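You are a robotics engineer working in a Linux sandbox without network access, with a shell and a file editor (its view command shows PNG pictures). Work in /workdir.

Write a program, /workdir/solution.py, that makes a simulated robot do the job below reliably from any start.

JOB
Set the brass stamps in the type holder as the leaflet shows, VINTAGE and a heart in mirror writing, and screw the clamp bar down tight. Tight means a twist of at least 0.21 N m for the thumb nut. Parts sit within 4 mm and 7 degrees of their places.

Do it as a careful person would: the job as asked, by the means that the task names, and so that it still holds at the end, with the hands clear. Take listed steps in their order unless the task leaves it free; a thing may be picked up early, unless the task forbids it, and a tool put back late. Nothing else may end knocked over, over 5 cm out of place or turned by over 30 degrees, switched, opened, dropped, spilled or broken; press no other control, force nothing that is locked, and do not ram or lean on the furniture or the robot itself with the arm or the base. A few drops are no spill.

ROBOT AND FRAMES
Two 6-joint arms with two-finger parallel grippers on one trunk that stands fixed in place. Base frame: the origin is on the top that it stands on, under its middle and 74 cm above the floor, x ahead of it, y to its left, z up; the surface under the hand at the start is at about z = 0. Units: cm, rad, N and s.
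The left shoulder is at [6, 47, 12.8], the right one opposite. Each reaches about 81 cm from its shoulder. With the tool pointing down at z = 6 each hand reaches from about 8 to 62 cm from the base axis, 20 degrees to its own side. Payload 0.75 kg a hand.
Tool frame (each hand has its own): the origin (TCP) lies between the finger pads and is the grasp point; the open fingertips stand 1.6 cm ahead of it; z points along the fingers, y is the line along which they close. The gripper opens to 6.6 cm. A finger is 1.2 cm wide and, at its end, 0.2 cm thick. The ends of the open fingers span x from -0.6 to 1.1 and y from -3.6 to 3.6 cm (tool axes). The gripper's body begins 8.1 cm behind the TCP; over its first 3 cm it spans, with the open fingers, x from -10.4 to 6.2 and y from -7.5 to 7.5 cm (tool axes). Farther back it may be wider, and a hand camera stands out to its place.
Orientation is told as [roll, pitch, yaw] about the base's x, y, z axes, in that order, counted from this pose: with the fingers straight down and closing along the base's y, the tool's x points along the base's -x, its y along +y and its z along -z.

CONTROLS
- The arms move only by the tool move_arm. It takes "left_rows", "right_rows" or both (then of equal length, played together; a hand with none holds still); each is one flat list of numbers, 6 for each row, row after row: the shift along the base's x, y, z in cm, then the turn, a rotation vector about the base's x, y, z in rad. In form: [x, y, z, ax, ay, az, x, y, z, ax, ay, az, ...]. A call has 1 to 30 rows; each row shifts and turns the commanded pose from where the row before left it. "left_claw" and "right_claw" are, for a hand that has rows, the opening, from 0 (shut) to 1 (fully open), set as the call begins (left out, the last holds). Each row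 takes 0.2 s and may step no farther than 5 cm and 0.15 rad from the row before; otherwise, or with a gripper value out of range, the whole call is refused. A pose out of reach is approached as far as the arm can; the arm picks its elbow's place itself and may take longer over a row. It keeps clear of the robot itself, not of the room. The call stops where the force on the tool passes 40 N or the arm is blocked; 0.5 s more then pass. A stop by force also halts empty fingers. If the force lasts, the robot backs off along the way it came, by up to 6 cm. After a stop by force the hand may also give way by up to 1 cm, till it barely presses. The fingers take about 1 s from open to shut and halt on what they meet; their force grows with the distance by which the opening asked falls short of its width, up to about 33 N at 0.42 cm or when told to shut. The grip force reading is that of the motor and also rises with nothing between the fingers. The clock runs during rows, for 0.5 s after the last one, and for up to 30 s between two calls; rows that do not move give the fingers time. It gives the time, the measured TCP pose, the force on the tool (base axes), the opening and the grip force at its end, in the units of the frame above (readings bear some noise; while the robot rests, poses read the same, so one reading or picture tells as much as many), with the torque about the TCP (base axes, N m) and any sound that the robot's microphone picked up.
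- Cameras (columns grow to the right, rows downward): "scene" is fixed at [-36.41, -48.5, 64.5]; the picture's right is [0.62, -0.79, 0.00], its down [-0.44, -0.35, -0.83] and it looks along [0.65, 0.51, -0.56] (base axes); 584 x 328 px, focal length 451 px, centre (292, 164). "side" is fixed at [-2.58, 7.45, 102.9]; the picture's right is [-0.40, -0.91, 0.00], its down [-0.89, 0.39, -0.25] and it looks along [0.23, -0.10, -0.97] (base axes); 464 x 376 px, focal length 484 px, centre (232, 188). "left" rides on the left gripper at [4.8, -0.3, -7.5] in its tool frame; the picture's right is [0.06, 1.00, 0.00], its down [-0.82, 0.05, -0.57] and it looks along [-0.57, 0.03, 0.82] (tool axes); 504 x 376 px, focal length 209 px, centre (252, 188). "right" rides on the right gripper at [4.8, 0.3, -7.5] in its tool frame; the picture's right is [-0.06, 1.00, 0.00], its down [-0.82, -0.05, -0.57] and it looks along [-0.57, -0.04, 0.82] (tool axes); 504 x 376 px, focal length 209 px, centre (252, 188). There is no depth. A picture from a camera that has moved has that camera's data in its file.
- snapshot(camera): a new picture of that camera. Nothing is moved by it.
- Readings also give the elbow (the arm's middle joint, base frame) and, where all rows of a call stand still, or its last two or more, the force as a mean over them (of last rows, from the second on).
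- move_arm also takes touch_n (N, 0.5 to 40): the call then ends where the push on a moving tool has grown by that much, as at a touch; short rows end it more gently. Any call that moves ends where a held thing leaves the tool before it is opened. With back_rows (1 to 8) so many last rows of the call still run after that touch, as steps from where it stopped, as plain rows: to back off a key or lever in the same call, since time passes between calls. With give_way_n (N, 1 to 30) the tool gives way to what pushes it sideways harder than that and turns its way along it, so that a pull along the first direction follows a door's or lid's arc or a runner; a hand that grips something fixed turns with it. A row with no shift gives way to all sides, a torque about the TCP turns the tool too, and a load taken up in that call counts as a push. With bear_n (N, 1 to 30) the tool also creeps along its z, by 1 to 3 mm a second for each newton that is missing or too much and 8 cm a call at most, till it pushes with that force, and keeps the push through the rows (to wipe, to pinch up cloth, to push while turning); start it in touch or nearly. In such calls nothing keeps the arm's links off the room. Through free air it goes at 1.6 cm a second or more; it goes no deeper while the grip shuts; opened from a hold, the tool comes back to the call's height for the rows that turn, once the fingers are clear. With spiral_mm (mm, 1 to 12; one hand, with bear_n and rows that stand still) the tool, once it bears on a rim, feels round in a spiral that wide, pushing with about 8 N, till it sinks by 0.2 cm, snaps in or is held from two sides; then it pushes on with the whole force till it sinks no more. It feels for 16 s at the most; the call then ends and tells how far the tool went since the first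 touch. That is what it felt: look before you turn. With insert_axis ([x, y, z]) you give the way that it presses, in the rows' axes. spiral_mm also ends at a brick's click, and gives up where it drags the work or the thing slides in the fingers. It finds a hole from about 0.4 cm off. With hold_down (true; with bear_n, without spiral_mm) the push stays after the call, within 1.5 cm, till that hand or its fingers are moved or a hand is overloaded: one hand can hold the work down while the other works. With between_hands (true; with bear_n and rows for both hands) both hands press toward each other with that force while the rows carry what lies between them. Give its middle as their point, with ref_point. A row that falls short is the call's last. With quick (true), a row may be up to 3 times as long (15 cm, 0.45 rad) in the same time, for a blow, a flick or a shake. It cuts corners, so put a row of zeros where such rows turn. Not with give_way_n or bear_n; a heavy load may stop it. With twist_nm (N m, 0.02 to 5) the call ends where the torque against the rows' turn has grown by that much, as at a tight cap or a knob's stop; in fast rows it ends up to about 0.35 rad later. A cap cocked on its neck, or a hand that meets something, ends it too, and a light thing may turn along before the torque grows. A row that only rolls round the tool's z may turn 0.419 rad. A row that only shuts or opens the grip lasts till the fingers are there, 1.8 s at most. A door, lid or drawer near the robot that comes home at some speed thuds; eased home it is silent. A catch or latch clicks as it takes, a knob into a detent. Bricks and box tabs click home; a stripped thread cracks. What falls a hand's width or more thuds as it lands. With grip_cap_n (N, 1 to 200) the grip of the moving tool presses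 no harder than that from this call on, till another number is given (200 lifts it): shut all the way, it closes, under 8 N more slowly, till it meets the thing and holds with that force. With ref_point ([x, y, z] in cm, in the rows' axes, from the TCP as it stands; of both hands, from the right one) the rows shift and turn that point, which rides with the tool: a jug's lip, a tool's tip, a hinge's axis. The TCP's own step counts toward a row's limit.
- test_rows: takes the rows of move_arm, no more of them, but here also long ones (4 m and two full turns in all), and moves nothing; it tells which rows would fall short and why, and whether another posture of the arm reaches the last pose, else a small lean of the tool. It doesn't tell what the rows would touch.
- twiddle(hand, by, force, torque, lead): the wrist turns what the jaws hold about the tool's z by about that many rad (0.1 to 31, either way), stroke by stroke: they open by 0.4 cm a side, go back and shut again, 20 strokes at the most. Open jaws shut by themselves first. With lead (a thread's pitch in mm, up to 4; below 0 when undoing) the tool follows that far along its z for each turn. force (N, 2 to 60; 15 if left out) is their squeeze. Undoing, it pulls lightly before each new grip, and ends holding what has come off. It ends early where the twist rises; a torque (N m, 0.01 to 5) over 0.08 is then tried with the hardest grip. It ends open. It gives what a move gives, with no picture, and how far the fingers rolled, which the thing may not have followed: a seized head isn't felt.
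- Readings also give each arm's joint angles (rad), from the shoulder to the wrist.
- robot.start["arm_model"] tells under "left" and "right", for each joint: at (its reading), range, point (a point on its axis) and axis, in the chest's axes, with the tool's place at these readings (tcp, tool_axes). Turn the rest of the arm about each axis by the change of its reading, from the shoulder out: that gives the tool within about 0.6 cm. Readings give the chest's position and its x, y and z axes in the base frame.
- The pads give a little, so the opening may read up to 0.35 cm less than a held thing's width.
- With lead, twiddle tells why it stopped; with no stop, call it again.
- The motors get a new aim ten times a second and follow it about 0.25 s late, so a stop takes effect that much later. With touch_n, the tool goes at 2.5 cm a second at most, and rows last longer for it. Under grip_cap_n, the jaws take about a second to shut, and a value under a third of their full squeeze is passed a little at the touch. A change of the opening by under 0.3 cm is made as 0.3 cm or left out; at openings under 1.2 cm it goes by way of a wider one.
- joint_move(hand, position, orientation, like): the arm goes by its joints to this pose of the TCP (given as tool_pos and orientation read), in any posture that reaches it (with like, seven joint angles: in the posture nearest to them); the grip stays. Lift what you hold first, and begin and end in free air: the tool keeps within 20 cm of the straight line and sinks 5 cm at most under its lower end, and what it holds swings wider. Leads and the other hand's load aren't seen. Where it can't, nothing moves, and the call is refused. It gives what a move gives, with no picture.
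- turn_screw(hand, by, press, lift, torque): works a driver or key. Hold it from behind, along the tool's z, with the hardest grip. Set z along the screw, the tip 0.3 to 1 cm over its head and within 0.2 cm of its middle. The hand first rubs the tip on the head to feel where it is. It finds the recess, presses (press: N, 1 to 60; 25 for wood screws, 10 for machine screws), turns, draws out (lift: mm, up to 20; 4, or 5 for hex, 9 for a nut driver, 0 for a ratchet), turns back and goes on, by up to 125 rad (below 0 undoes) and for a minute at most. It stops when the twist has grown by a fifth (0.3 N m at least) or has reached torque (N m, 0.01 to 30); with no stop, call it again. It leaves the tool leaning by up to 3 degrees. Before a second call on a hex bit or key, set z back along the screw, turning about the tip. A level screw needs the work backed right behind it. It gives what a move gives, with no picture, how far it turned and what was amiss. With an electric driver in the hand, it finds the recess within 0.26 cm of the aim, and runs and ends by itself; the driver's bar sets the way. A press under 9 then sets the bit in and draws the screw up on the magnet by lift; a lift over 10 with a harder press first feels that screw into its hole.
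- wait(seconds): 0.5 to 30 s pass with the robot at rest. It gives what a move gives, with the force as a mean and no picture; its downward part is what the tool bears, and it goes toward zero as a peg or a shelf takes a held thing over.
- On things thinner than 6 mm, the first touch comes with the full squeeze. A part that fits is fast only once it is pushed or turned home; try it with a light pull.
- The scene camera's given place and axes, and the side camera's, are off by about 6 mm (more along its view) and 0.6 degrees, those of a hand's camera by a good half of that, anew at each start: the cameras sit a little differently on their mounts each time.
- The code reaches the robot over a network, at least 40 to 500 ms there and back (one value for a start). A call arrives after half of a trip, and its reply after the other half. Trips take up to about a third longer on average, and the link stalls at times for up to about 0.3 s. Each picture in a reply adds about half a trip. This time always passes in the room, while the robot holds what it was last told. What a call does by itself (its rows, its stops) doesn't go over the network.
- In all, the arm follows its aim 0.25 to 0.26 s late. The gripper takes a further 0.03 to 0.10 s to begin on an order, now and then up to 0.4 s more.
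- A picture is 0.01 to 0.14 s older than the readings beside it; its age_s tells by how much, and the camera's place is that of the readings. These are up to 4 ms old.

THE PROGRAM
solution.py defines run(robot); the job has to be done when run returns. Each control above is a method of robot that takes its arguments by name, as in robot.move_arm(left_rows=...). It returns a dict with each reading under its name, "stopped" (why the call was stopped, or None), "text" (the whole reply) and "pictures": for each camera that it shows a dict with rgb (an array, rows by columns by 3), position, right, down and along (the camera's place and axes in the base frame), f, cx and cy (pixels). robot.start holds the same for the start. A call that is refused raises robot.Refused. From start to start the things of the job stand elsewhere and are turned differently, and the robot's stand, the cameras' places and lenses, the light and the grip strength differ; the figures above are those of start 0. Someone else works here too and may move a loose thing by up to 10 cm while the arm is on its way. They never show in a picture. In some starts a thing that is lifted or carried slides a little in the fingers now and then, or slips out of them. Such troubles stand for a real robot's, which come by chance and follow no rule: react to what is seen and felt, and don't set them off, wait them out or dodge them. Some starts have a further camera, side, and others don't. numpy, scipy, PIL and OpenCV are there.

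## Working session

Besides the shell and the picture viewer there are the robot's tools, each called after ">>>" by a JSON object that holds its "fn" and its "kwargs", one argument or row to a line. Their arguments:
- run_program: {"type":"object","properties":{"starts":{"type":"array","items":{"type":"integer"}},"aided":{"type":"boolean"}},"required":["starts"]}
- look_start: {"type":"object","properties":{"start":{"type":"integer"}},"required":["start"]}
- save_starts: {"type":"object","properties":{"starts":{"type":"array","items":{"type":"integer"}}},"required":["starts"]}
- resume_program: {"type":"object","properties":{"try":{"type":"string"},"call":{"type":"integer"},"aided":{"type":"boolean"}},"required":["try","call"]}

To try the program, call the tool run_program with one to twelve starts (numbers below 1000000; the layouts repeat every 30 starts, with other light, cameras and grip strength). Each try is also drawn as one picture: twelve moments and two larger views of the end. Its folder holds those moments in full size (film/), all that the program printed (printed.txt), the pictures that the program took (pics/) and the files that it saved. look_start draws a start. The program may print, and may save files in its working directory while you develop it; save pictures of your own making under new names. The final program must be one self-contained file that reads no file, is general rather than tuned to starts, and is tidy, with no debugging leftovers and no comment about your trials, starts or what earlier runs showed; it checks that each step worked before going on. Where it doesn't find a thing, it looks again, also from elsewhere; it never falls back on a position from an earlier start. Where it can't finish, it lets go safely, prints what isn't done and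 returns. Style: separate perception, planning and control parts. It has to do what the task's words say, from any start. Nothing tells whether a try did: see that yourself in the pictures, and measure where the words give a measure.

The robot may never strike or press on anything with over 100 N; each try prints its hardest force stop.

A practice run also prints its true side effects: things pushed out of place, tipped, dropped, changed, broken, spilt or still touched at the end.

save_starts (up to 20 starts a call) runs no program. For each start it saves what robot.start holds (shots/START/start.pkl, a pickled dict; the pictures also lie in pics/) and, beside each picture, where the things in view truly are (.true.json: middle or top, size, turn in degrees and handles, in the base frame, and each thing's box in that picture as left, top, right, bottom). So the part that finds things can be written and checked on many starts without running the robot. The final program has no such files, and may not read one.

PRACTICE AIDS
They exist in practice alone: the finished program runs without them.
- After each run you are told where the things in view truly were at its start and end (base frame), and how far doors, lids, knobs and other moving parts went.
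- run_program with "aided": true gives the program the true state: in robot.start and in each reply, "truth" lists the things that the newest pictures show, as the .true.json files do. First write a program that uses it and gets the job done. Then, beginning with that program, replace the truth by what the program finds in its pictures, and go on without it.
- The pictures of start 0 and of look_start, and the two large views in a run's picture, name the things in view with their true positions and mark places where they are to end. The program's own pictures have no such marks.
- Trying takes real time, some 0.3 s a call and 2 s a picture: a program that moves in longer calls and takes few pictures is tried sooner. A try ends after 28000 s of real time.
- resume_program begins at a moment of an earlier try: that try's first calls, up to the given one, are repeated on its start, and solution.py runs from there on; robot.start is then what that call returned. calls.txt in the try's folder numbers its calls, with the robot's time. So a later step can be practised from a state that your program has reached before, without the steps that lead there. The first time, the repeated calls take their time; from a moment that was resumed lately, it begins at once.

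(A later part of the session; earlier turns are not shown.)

View /workdir/tmp/a.png

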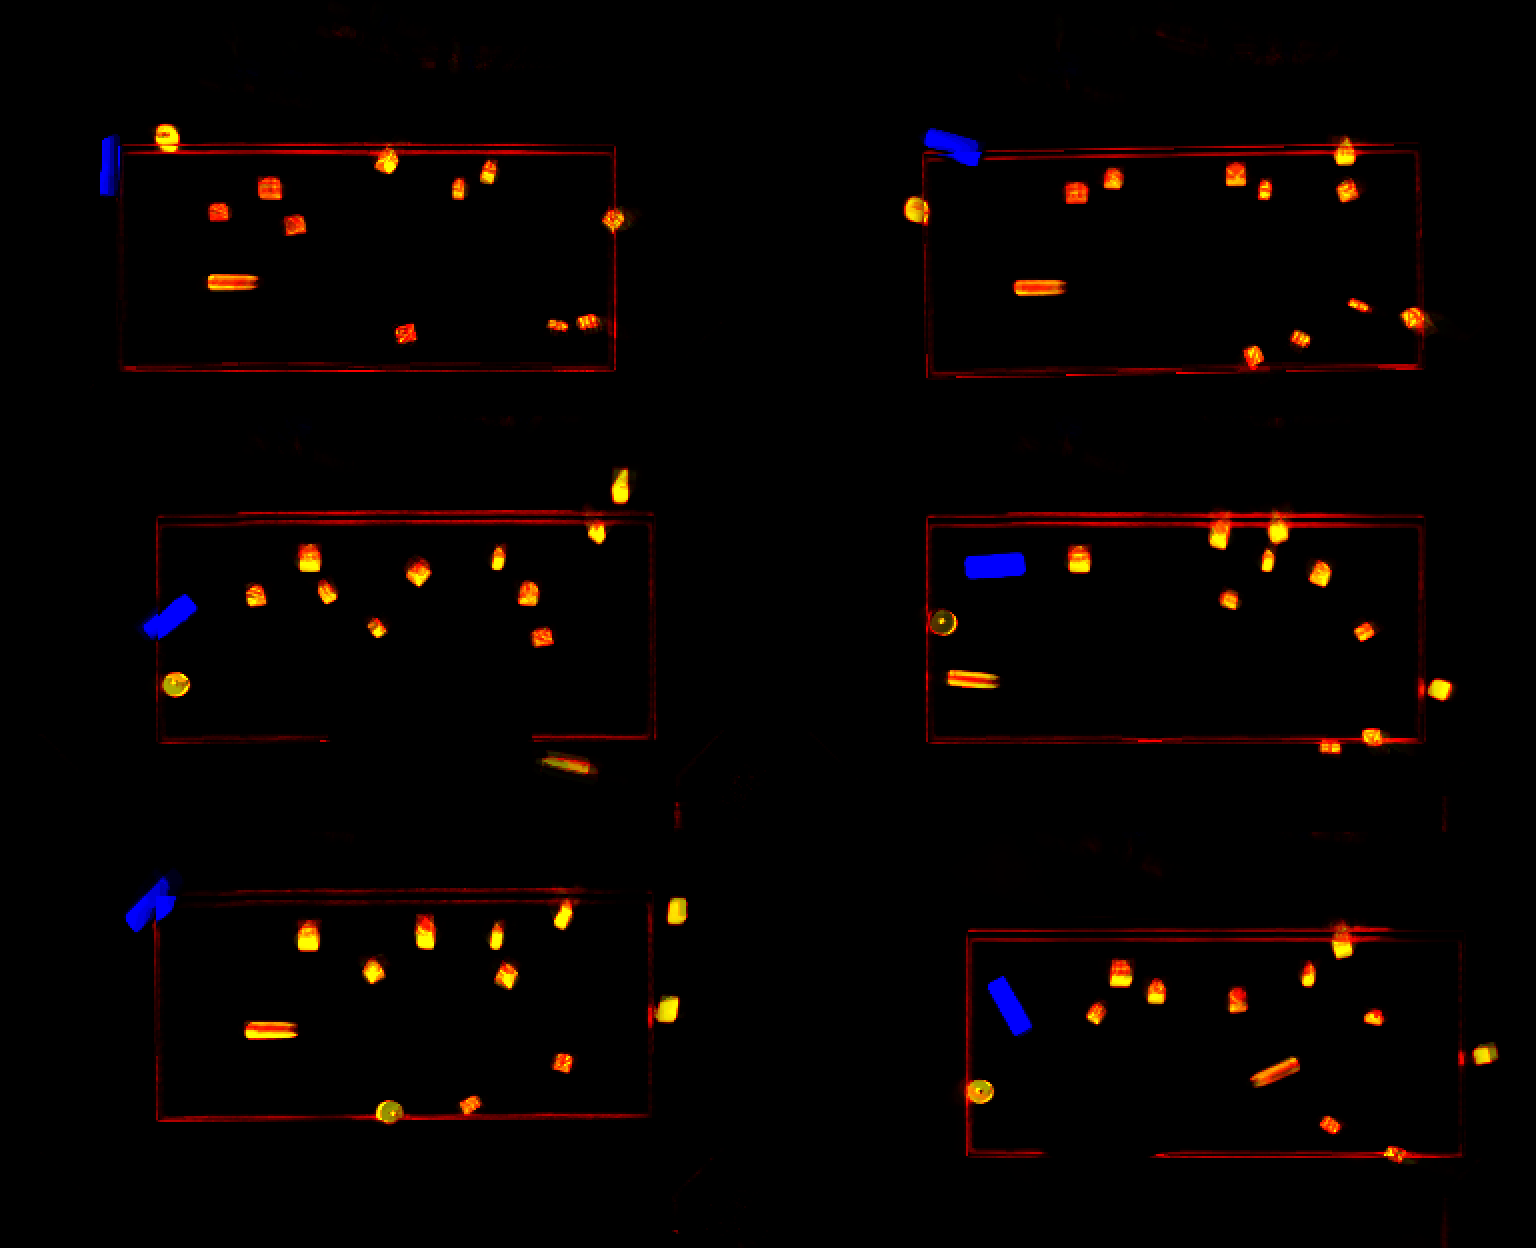

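```bash
cd /workdir && cat src/a_base.py src/b_control.py
```

```text
"""Set the line VINTAGE + heart in the type holder and clamp it with the bar and the thumb nut.

Parts of this file: geometry, control (the arms), perception (the hand cameras), planning
(grasps and paths) and the job itself. Lengths are in cm, angles in rad, poses are 4 x 4 matrices.
"""
import itertools
import math

import cv2
import numpy as np

# ----------------------------------------------------------------------------------------------
# Geometry
# ----------------------------------------------------------------------------------------------

X, Y, Z = np.eye(3)
SIDE = {'left': 1, 'right': -1}


def rot(vector):
    """Rotation matrix of a rotation vector."""
    return cv2.Rodrigues(np.asarray(vector, float))[0]


def rotvec(matrix):
    """Rotation vector of a rotation matrix."""
    skew = np.array([matrix[2, 1] - matrix[1, 2], matrix[0, 2] - matrix[2, 0], matrix[1, 0] - matrix[0, 1]]) / 2
    if np.trace(matrix) > 2.99:
        return skew
    return cv2.Rodrigues(np.ascontiguousarray(matrix))[0].ravel()


def pose(position=(0, 0, 0), rotation=np.eye(3)):
    result = np.eye(4)
    result[:3, :3], result[:3, 3] = rotation, position
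    return result


def flat_pose(x, y, z, yaw):
    return pose((x, y, z), rot(yaw * Z))


def inverse(frame):
    return pose(-frame[:3, 3] @ frame[:3, :3], frame[:3, :3].T)


def apply(frame, points):
    return np.asarray(points) @ frame[:3, :3].T + frame[:3, 3]


def shifted(frame, shift):
    return pose(frame[:3, 3] + shift, frame[:3, :3])


def twisted(frame, twist, pivot):
    """The frame turned by twist[3:] about the pivot and shifted by twist[:3]."""
    turn = rot(twist[3:])
    return pose(turn @ (frame[:3, 3] - pivot) + pivot + twist[:3], turn @ frame[:3, :3])


def difference(start, end):
    """Shift and rotation vector that take one pose to another."""
    return np.r_[end[:3, 3] - start[:3, 3], rotvec(end[:3, :3] @ start[:3, :3].T)]


def unit(vectors):
    return vectors / (np.linalg.norm(vectors, axis=-1, keepdims=True) + 1e-12)


def yaw_of(frame):
    return math.atan2(frame[1, 0], frame[0, 0])


def tool_pose(position, roll=0.0, pitch=0.0, yaw=0.0):
    """Tool pose in the robot's convention: all angles zero is fingers straight down."""
    return pose(position, rot(yaw * Z) @ rot(pitch * Y) @ rot(roll * X) @ np.diag([-1.0, 1.0, -1.0]))


UPPER_ARM = np.array([5.95, 0.0, 30.0])
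FOREARM, HAND_LENGTH = 30.0, 20.0


def shoulder(hand):
    return np.array([6.0, 47.0 * SIDE[hand], 12.8])


def arm_frames(hand, q):
    """Tool pose, joint axes and joint positions at the joint angles q."""
    axes, frames, turn = [], [], np.eye(3)
    for axis, angle in zip((Z, Y, Y, Z, Y, Z), q):
        axes.append(turn @ axis)
        turn = turn @ rot(axis * angle)
        frames.append(turn)
    elbow = shoulder(hand) + frames[1] @ UPPER_ARM
    wrist = elbow + FOREARM * frames[2][:, 2]
    joints = [shoulder(hand)] * 2 + [elbow] + [wrist] * 3
    return pose(wrist + HAND_LENGTH * turn[:, 2], turn), np.array(axes), np.array(joints)


def forward(hand, q):
    return arm_frames(hand, q)[0]


def joint_angles(hand, tool):
    """Elbow-up joint angles for a tool pose; a pose out of reach gives a straight elbow."""
    x, y, z = tool[:3, 3] - HAND_LENGTH * tool[:3, 2] - shoulder(hand)
    upper, kink = math.hypot(*UPPER_ARM), math.atan2(UPPER_ARM[0], UPPER_ARM[2])
    cosine = (x * x + y * y + z * z - upper ** 2 - FOREARM ** 2) / (2 * upper * FOREARM)
    bend = math.acos(min(1.0, max(-1.0, cosine)))
    waist = math.atan2(y, x)
    lean = math.atan2(math.hypot(x, y), z) - math.atan2(FOREARM * math.sin(bend), upper + FOREARM * math.cos(bend))
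    w = (rot(waist * Z) @ rot((lean + bend) * Y)).T @ tool[:3, :3]
    return np.array([waist, lean - kink, bend + kink, math.atan2(w[1, 2], w[0, 2]),
                     math.acos(min(1.0, max(-1.0, w[2, 2]))), math.atan2(w[2, 1], -w[2, 0])])


def joint_path(hand, start, end, spacing=3.0):
    """Joint angles along a straight line of the TCP, with the wrist roll staying inside its range."""
    first, last = forward(hand, start), forward(hand, end)
    normal = np.cross(first[:3, 2], last[:3, 2])
    swing = unit(normal) * math.atan2(np.linalg.norm(normal), first[:3, 2] @ last[:3, 2])
    shift = last[:3, 3] - first[:3, 3]
    count = math.ceil(max(np.linalg.norm(shift) / spacing, np.abs(end - start).max() / 0.25, 1))
    path = []
    for part in np.arange(1, count) / count:
        q = joint_angles(hand, pose(first[:3, 3] + part * shift, rot(part * swing) @ first[:3, :3]))
        q[5] = start[5] + part * (end[5] - start[5])
        path.append(q)
    return path + [end]


# ----------------------------------------------------------------------------------------------
# Control
# ----------------------------------------------------------------------------------------------

FULL_OPENING = 6.6


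class Trouble(Exception):
    """A step did not work out."""


class Arm:
    """Moves one arm by joint angles.

    A joint rests behind its command by a sag and by a dead band from friction. Both grow with the
    lever of the hand's weight; what is left over is learnt from where the arm comes to rest.
    """
    SAG_PER_CM = np.array([0, 0.55, 0.15, 0.5, 0.2, 0]) / 1000
    BAND = np.array([5.1, 1.0, 7.6, 2.0, 1.8, 6.1]) / 1000
    BAND_PER_CM = np.array([0, 0.24, 0.03, 0.3, 0.2, 0]) / 1000
    LEAST_STEP = np.array([0.7, 0.8, 1.0, 2.0, 1.7, 6.0]) / 1000
    START_SAG = 0.85

    def __init__(self, robot, hand):
        self.robot, self.hand = robot, hand
        self.read(robot.start)
        self.command, self.command_known = tool_pose(forward(hand, self.q)[:3, 3] + self.START_SAG * Z), True
        self.side = np.zeros(6)
        self.learnt = np.c_[[0, 0.007, -0.003, 0, -0.003, 0], np.zeros(6)]
        self.doubt = np.tile(np.diag([0.006, 0.0015]) ** 2, (6, 1, 1))

    def read(self, reply):
        self.q = joint_angles(self.hand, tool_pose(reply[self.hand + '_tool_pos'], *reply[self.hand + '_orientation']))
        self.width = reply[self.hand + '_width']
        self.reply = reply

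    def aim(self, q, side):
        """The command that brings the joints to q from these sides; side 0 leaves a joint at rest."""
        tool, axes, joints = arm_frames(self.hand, q)
        lever = np.cross(axes, tool[:3, 3] - joints)[:, 2]
        band = self.BAND + self.BAND_PER_CM * np.abs(lever) + self.learnt[:, 1]
        return forward(self.hand, q + self.SAG_PER_CM * lever + self.learnt[:, 0] + side * band)

    def lose_command(self):
        """The robot has changed the command by itself: guess it until the next free move tells it."""
        self.command, self.command_known = self.aim(self.q, self.side), False

    def learn(self, expected, distance):
        """Kalman step for each joint that has moved."""
        self.doubt += np.diag([0.0008 + 0.003 * distance, 0.0003 + 0.001 * distance]) ** 2
        rows = np.c_[np.abs(self.side), self.side]
        spread = np.einsum('jab,jb->ja', self.doubt, rows)
        gain = spread / ((spread * rows).sum(1) + 0.003 ** 2)[:, None]
        self.learnt += gain * np.clip(expected - self.q, -0.012, 0.012)[:, None]
        self.doubt -= gain[:, :, None] * spread[:, None, :]

    def send(self, rows, opening=None, **options):
        """Play the rows. Returns why they were not played to the end, or None."""
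        if opening is not None:
            options[self.hand + '_claw'] = float(np.clip(opening / FULL_OPENING, 0, 1))
        for first in range(0, len(rows), 30):
            options[self.hand + '_rows'] = [float(value) for row in rows[first:first + 30] for value in row]
            self.read(self.robot.move_arm(**options))
            if self.reply['stopped'] or 'out of reach' in self.reply['text']:
                self.lose_command()
                return self.reply['stopped'] or 'out of reach'
        for row in rows:
            self.command = twisted(self.command, row, self.command[:3, 3])
        return None

    def follow(self, path, opening=None, pace=3.0, free=True, **options):
        """Run through a list of joint angles at pace cm a row. free: the hand will touch nothing."""
        start = at = self.q
        aims = [self.command]
        for q in path:
            moving = np.abs(q - at) > self.LEAST_STEP
            side = np.where(moving, np.sign(q - at), 0 if len(aims) == 1 else self.side)
            if len(aims) == 1:
                aims.append(self.aim(at, side))
            at, self.side = np.where(moving, q, at), side
            aims.append(self.aim(at, side))
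        rows = []
        for before, after in zip(aims, aims[1:]):
            step = difference(before, after)
            count = math.ceil(max(np.linalg.norm(step[:3]) / pace, np.linalg.norm(step[3:]) / 0.14, 1))
            rows += [step / count] * count
        rows[-1:] = [rows[-1] * 0.7, rows[-1] * 0.3]
        stopped = self.send(rows, opening, **options)
        if free and not stopped:
            if self.command_known:
                self.learn(at, min(1.0, np.linalg.norm(at - start)))
            else:
                self.command, self.command_known = self.aim(self.q, self.side), True
        return stopped

    def grip(self, opening):
        return self.send([np.zeros(6)] * 2, opening)
```

```bash
cd /workdir && cat src/c_vision.py
```

```text
# ----------------------------------------------------------------------------------------------
# Perception: pictures and edge models
# ----------------------------------------------------------------------------------------------

LIGHT = np.array([1.0, 1.0, 1.0]) / 3
WARM = np.array([1.0, 0.0, -1.0])
FINGERTIP = np.array([0.27, 0.0, 1.5])
# Corners of one finger (x, y outward from its pad, z) in the tool frame.
FINGER_END = np.array([[0.85, 0, 1.6], [-0.3, 0, 1.6], [0.85, 0.25, 1.6], [-0.3, 0.25, 1.6], [1.9, 2.6, -3.5],
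                       [-2.6, 0.6, -5.2], [-2.6, 2.6, -5.5]])
FINGER_ROOT = np.array([[1.9, 2.6, -3.5], [2.5, 0.8, -4.3], [2.5, 2.6, -4.3], [2.4, 2.6, -5.4], [-2.6, 0.6, -5.2],
                        [-2.6, 2.6, -5.5], [1.5, 2.6, -7], [-2, 0.7, -7.5], [1.5, 0.7, -7]])


def both_fingers(points, width):
    return [points * [1, sign, 1] + [0, sign * width / 2, 0] for sign in (-1, 1)]


class View:
    """One picture of a hand camera. `camera` is its pose in the frame in which things are sought."""

    def __init__(self, picture, hand, q, width):
        self.hand, self.q, self.width = hand, q, width
        self.focal = picture['f']
        self.centre = np.array([picture['cx'], picture['cy']]) - 0.5
        self.rgb = cv2.GaussianBlur(picture['rgb'].astype(np.float32), (0, 0), 0.6)
        self.free = np.zeros(self.rgb.shape[:2], np.uint8)
        self.free[2:-2, 2:-2] = 1
        self.camera = self.tool = np.eye(4)

    def mask_fingers(self, mount):
        self.camera = mount
        for corners in both_fingers(FINGER_END, self.width) + both_fingers(FINGER_ROOT, self.width):
            hull = cv2.convexHull(self.project(corners).round().astype(np.int32))
            cv2.fillConvexPoly(self.free, hull, 0)
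            cv2.polylines(self.free, [hull], True, 0, 5)

    def project(self, points):
        local = (points - self.camera[:3, 3]) @ self.camera[:3, :3]
        return self.focal * local[..., :2] / np.maximum(local[..., 2:], 0.3) + self.centre

    def rays(self, pixels):
        local = (np.asarray(pixels, float) - self.centre) / self.focal
        return np.concatenate([local, np.ones_like(local[..., :1])], -1) @ self.camera[:3, :3].T

    def on_level(self, pixels, z):
        """Where the rays through the pixels reach the height z."""
        rays = self.rays(pixels)
        return self.camera[:3, 3] + rays * (z - self.camera[2, 3]) / np.minimum(rays[..., 2:], -1e-3)

    def at(self, pixels):
        """Colours at a 2-D array of pixels, and which of them show the room rather than the fingers."""
        pixels = pixels.astype(np.float32)
        return (cv2.remap(self.rgb, pixels, None, cv2.INTER_LINEAR, borderMode=cv2.BORDER_REPLICATE),
                cv2.remap(self.free, pixels, None, cv2.INTER_NEAREST) > 0)


class Edges:
    """Sample points on the edges of a thing, in its own frame.

    Each line is (start, end, direction to the side where the channel is higher, channel, sample spacing).
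    The boxes (low corner, high corner) are the solids that can hide samples.
    """

    def __init__(self, lines, boxes=()):
        samples = []
        for start, end, high, channel, spacing in lines:
            start, end = np.array(start, float), np.array(end, float)
            count = max(1, round(np.linalg.norm(end - start) / spacing))
            samples += [np.r_[start + (end - start) * (k + 0.5) / count, unit(end - start), high, channel]
                        for k in range(count)]
        self.points, self.along, self.high, self.channel = np.split(np.array(samples), 4, axis=1)
        self.boxes = [np.array(box, float) for box in boxes]

    def visible(self, eye):
        seen, rays = np.ones(len(self.points), bool), eye - self.points + 1e-9
        for low, high in self.boxes:
            one, other = (low + 0.02 - self.points) / rays, (high - 0.02 - self.points) / rays
            seen &= np.maximum(one, other).min(1) < np.maximum(np.minimum(one, other).max(1), 0)
        return seen


def match_edges(view, edges, frame, radius):
    """Look for each visible edge sample within radius pixels of where the frame puts it.

    Returns the samples' places, how their pixels move across the edge per cm, the offsets found
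    (pixels) and the number of samples that should have been seen.
    """
    eye, axes = view.camera[:3, 3], view.camera[:3, :3]
    points = apply(frame, edges.points)
    pixels = view.project(points)
    keep = edges.visible(apply(inverse(frame), eye)) & view.at(pixels[None])[1][0] & ((points - eye) @ axes[:, 2] > 1)
    if not keep.any():
        return points[keep], points[keep], np.zeros(0), 0
    points, pixels = points[keep], pixels[keep]
    normal = np.cross(points - eye, edges.along[keep] @ frame[:3, :3].T)
    normal *= np.where((normal * (edges.high[keep] @ frame[:3, :3].T)).sum(1) < 0, -1, 1)[:, None]
    normal /= np.linalg.norm(normal @ axes[:, :2], axis=1)[:, None] + 1e-9
    slope = normal * view.focal / ((points - eye) @ axes[:, 2])[:, None]

    step, reach = max(0.5, radius / 12), (1 if radius < 6 else 2)
    count = round(radius / step) + reach + 1
    offsets = np.arange(-count, count + 1) * step
    colours, free = view.at(pixels[:, None] + offsets[:, None] * (normal @ axes[:, :2])[:, None])
    change = colours[:, 2 * reach:] - colours[:, :-2 * reach]
    channel = edges.channel[keep]
    rise = np.where(channel.any(1)[:, None], np.einsum('nkc,nc->nk', change, channel), np.linalg.norm(change, axis=2))
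    offsets = offsets[reach:-reach]
    peak = (rise[:, 1:-1] >= rise[:, :-2]) & (rise[:, 1:-1] >= rise[:, 2:]) & free[:, reach + 1:-reach - 1]
    score = np.where(peak, rise[:, 1:-1], 0) / (1 + (offsets[1:-1] / radius) ** 2)
    best, rows = score.argmax(1) + 1, np.arange(len(points))
    left, top, right = rise[rows, best - 1], rise[rows, best], rise[rows, best + 1]
    offset = offsets[best] + step * 0.5 * (left - right) / np.minimum(left - 2 * top + right, -1e-6)
    found = score.max(1) > 2.5
    return points[found], slope[found], offset[found], len(points)


def twist_rows(points, slope, pivot):
    """How the samples' pixels move when the thing is shifted and turned about the pivot."""
    return np.hstack([slope, np.cross(points - pivot, slope)])


def edge_weights(offset, radius):
    spread = max(radius / 3, 0.7)
    return 1 / (spread ** 2 + offset ** 2)


def finger_edges(width):
    lines = []
    for sign, ends in zip((-1, 1), both_fingers(np.array(
            [[0.828, 0.194, 1.561], [1.583, 1.812, -2.2], [-0.192, 0.015, 1.331], [-2.215, 0.575, -4.141],
             [0.622, -0.002, 1.516], [-0.081, -0.009, 1.497]]), width)):
        lines += [(ends[0], ends[1], X, LIGHT, 0.3), (ends[2], ends[3], -sign * Y, LIGHT, 0.3),
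                  (ends[4], ends[5], -sign * Y, LIGHT, 0.25)]
    return Edges(lines)


def find_mount(hand, views):
    """Pose of a hand's camera in the tool frame, from pictures of its fingers at several openings."""
    tilt, roll = math.radians(35), rot(-0.0596 * SIDE[hand] * Z)
    axes = np.array([Y, [-math.cos(tilt), 0, -math.sin(tilt)], [-math.sin(tilt), 0, math.cos(tilt)]]).T
    built = pose(roll @ [4.8, 0, -7.5], roll @ axes)
    prior, twist = np.diag(1 / np.array([0.28, 0.28, 0.4, 0.005, 0.005, 0.005]) ** 2), np.zeros(6)
    models = [finger_edges(view.width) for view in views]
    for radius in (30, 30, 30, 20, 20, 20, 10, 10, 5, 5, 3, 3, 2, 2):
        matrix, vector = prior.copy(), -prior @ twist
        for view, edges in zip(views, models):
            view.camera = twisted(built, twist, built[:3, 3])
            points, slope, offset, _ = match_edges(view, edges, np.eye(4), radius)
            rows = -twist_rows(points, slope, view.camera[:3, 3])
            weighted = rows.T * edge_weights(offset, radius)
            matrix, vector = matrix + weighted @ rows, vector + weighted @ offset
        twist = twist + np.linalg.solve(matrix, vector)
    return twisted(built, twist, built[:3, 3])


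# ----------------------------------------------------------------------------------------------
# Perception: board, holder and the arms' true poses
# ----------------------------------------------------------------------------------------------

# The board's frame lies on the mat, x along its length. The holder's frame lies on the mat under
# its middle, x toward the stop and y toward the top of the letters.
MAT_LEVEL = 1.12
BOARD_HALF, MAT_HALF = np.array([31.0, 14.0]), np.array([30.4, 13.4])
PLATE_ENDS, PLATE_HALF, PLATE_TOP = (-7.97, 16.39), 3.185, 1.35
RAIL_START, RAIL_INNER, RAIL_OUTER, RAIL_TOP, STOP_FACE = -1.66, 1.28, 2.0, 2.3, 15.01
HOLDER_BOXES = [((PLATE_ENDS[0], -PLATE_HALF, 0), (PLATE_ENDS[1], PLATE_HALF, PLATE_TOP)),
                ((RAIL_START, RAIL_INNER, 0), (PLATE_ENDS[1], RAIL_OUTER, RAIL_TOP)),
                ((RAIL_START, -RAIL_OUTER, 0), (PLATE_ENDS[1], -RAIL_INNER, RAIL_TOP)),
                ((STOP_FACE, -RAIL_OUTER, 0), (PLATE_ENDS[1], RAIL_OUTER, RAIL_TOP)),
                ((-16.4, -1.1, 0.2), (PLATE_ENDS[0], 1.1, 2.4))]


def mat_edges(channel):
    a, b = MAT_HALF
    return Edges([line for s in (-1, 1) for line in (((-a, s * b, 0), (a, s * b, 0), s * Y, channel, 1.0),
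                                                     ((s * a, -b, 0), (s * a, b, 0), s * X, channel, 1.0))])


def holder_edges(with_rails):
    (rear, front), lines = PLATE_ENDS, []
    for s in (-1, 1):
        lines += [((rear, s * PLATE_HALF, PLATE_TOP), (front, s * PLATE_HALF, PLATE_TOP), -s * Y, LIGHT, 0.6),
                  ((rear, s * PLATE_HALF, PLATE_TOP), (rear, s * 0.8, PLATE_TOP), X, LIGHT, 0.4),
                  ((front, s * PLATE_HALF, PLATE_TOP), (front, s * RAIL_OUTER, PLATE_TOP), -X, LIGHT, 0.4),
                  ((front, 0, RAIL_TOP), (front, s * RAIL_OUTER, RAIL_TOP), -X, LIGHT, 0.5)]
        if with_rails:
            lines += [((RAIL_START, s * RAIL_INNER, RAIL_TOP), (STOP_FACE, s * RAIL_INNER, RAIL_TOP), s * Y, LIGHT, 0.7),
                      ((RAIL_START, s * RAIL_OUTER, RAIL_TOP), (front, s * RAIL_OUTER, RAIL_TOP), -s * Y, LIGHT, 0.7),
                      ((RAIL_START, s * RAIL_INNER, RAIL_TOP), (RAIL_START, s * RAIL_OUTER, RAIL_TOP), X, LIGHT, 0.3),
                      ((STOP_FACE, 0, RAIL_TOP), (STOP_FACE, s * RAIL_INNER, RAIL_TOP), X, LIGHT, 0.4)]
    return Edges(lines, HOLDER_BOXES)


COARSE_EDGES = {'board': mat_edges(LIGHT), 'holder': holder_edges(False)}
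FINE_EDGES = {'board': mat_edges(WARM), 'holder': holder_edges(True)}


def top_view(views, level, cell=0.5):
    """The pictures blended into one map of the table. Returns the cells' places and their colours."""
    xs, ys = np.meshgrid(np.arange(4, 58, cell), np.arange(-52, 52, cell), indexing='ij')
    places = np.dstack([xs, ys, np.full_like(xs, level)])
    total, weight = np.zeros(places.shape), np.zeros(xs.shape)
    for view in views:
        colours, free = view.at(view.project(places))
        share = free / np.sum((places - view.camera[:3, 3]) ** 2, axis=2) ** 2
        total, weight = total + colours * share[..., None], weight + share
    with np.errstate(invalid='ignore'):
        return places, total / weight[..., None]


def best_placement(places, features, regions, yaws):
    """Slide and turn a pattern over feature maps. regions(x, y) gives (higher, lower) areas for each map."""
    cell = places[1, 0, 0] - places[0, 0, 0]
    xs, ys = np.meshgrid(*[np.arange(-34, 34.01, cell)] * 2, indexing='ij')
    maps = [np.nan_to_num(feature - np.nanmedian(feature)).astype(np.float32) for feature in features]
    results = []
    for yaw in yaws:
        areas = regions(xs * math.cos(yaw) + ys * math.sin(yaw), ys * math.cos(yaw) - xs * math.sin(yaw))
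        score = sum(cv2.filter2D(feature, -1, higher / higher.sum() - lower / lower.sum(), borderType=cv2.BORDER_CONSTANT)
                    for feature, (higher, lower) in zip(maps, areas))
        results.append((score.max(), *places[np.unravel_index(score.argmax(), score.shape)][:2], yaw))
    return np.array(max(results)[1:])


def find_board(places, colours):
    """The mat is a dark rectangle in a light frame, lying across the front of the robot."""
    def regions(x, y):
        outside = np.maximum(np.abs(x) - MAT_HALF[0], np.abs(y) - MAT_HALF[1])
        return [((outside > 0) & (outside < 2), (outside < 0) & (outside > -4))]
    light = colours @ LIGHT
    light = np.clip(light / np.nanmedian(light), 0.55, 1.0)
    return best_placement(places, [light], regions, np.radians(np.arange(-120, -59, 2)))


def find_holder(places, colours):
    """The holder is a light plate on the mat with a red handle at one end."""
    def regions(x, y):
        plate = np.maximum(np.abs(x - np.mean(PLATE_ENDS)) - np.ptp(PLATE_ENDS) / 2, np.abs(y) - PLATE_HALF)
        handle = np.maximum(np.abs(x + 13.3) - 3.1, np.abs(y) - 1.0)
        return [(plate < 0, (plate > 0) & (plate < 1.5)), (handle < 0, (handle > 0.5) & (handle < 2))]
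    logs = np.log(colours + 10)
    return best_placement(places, [logs[..., 2], logs[..., 0] - logs[..., 1]], regions, np.radians(np.arange(0, 360, 3)))


class Registration:
    """Joint estimate of the board, the holder and what each arm's readings miss.

    For an arm the unknowns are six joint offsets and a turn of its camera about the fingertips;
    for the board and the holder x, y and yaw. Each picture also gets a small pose error of its own.
    """
    SLOTS = {'left': slice(0, 9), 'right': slice(9, 18), 'board': slice(18, 21), 'holder': slice(21, 24)}
    ARM_SPREAD = [0.03, 0.02, 0.02, 0.06, 0.05, 0.06, 0.008, 0.008, 0.008]
    PICTURE_SPREAD = np.array([0.06, 0.06, 0.06, 0.003, 0.003, 0.003])

    def __init__(self):
        self.mounts = {}
        self.x = np.zeros(24)
        information = np.diag(np.array(self.ARM_SPREAD * 2 + [3, 3, 0.1] * 2) ** -2.0)
        for hand, side in SIDE.items():
            # The readings are off by degrees in direction, but only by millimetres in place.
            tool, axes, joints = arm_frames(hand, joint_angles(hand, tool_pose((30, 15 * side, 10))))
            rows = np.zeros((3, 24))
            rows[:, self.SLOTS[hand]][:, :6] = np.cross(axes, tool[:3, 3] - joints).T
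            information += rows.T @ rows / 0.5 ** 2
        self.covariance = np.linalg.inv(information)

    def offsets(self, hand):
        return self.x[self.SLOTS[hand]][:6]

    def frame(self, name):
        x, y, yaw = self.x[self.SLOTS[name]]
        return flat_pose(x, y, MAT_LEVEL, yaw)

    def loosen(self, name, spread):
        """Allow for the thing having shifted by about this much."""
        slot = self.SLOTS[name]
        self.covariance[slot, slot] += np.diag([spread, spread, spread / 12]) ** 2

    def place(self, view, error=np.zeros(6)):
        """Set the poses of the view's tool and camera. Returns how the camera moves with the arm's unknowns."""
        values = self.x[self.SLOTS[view.hand]]
        tool, axes, joints = arm_frames(view.hand, view.q + values[:6])
        pivot = apply(tool, FINGERTIP)
        view.tool = twisted(tool, error, pivot)
        view.camera = view.tool @ twisted(self.mounts[view.hand], np.r_[0, 0, 0, values[6:]], FINGERTIP)
        return np.block([[np.cross(axes, pivot - joints).T, np.zeros((3, 3))], [axes.T, tool[:3, :3]]])

    def equations(self, view, error, radius):
        """Normal equations of one picture in the 24 unknowns and its own error."""
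        by_arm = self.place(view, error)
        matrix = np.diag(np.r_[np.zeros(24), self.PICTURE_SPREAD ** -2.0])
        vector = np.r_[np.zeros(24), -error / self.PICTURE_SPREAD ** 2]
        view.support = {}
        for name, edges in (FINE_EDGES if radius < 5 else COARSE_EDGES).items():
            frame = self.frame(name)
            points, slope, offset, expected = match_edges(view, edges, frame, radius)
            view.support[name] = (int(np.sum(np.abs(offset) < 1)), expected)
            rows = np.zeros((len(offset), 30))
            rows[:, 24:] = -twist_rows(points, slope, apply(view.tool, FINGERTIP))
            rows[:, self.SLOTS[view.hand]] = rows[:, 24:] @ by_arm
            rows[:, self.SLOTS[name]] = twist_rows(points, slope, frame[:3, 3])[:, [0, 1, 5]]
            weighted = rows.T * edge_weights(offset, radius) / 3
            matrix, vector = matrix + weighted @ rows, vector + weighted @ offset
        return matrix, vector

    def absorb(self, views, radii):
        """Refine the estimate with new pictures, searching for edges within each radius in turn."""
        start, prior = self.x.copy(), np.linalg.inv(self.covariance)
        errors = [np.zeros(6) for _ in views]
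        for radius in radii:
            total, pull, own = prior.copy(), prior @ (start - self.x), []
            for view, error in zip(views, errors):
                matrix, vector = self.equations(view, error, radius)
                own.append(np.linalg.solve(matrix[24:, 24:], np.c_[matrix[24:, :24], vector[24:]]))
                total += matrix[:24, :24] - matrix[:24, 24:] @ own[-1][:, :24]
                pull += vector[:24] - matrix[:24, 24:] @ own[-1][:, 24]
            step = np.linalg.solve(total, pull)
            self.x += step
            errors = [error + terms[:, 24] - terms[:, :24] @ step for error, terms in zip(errors, own)]
        self.covariance = np.linalg.inv(total)
        for view, error in zip(views, errors):
            self.place(view, error)
            view.error = error
```

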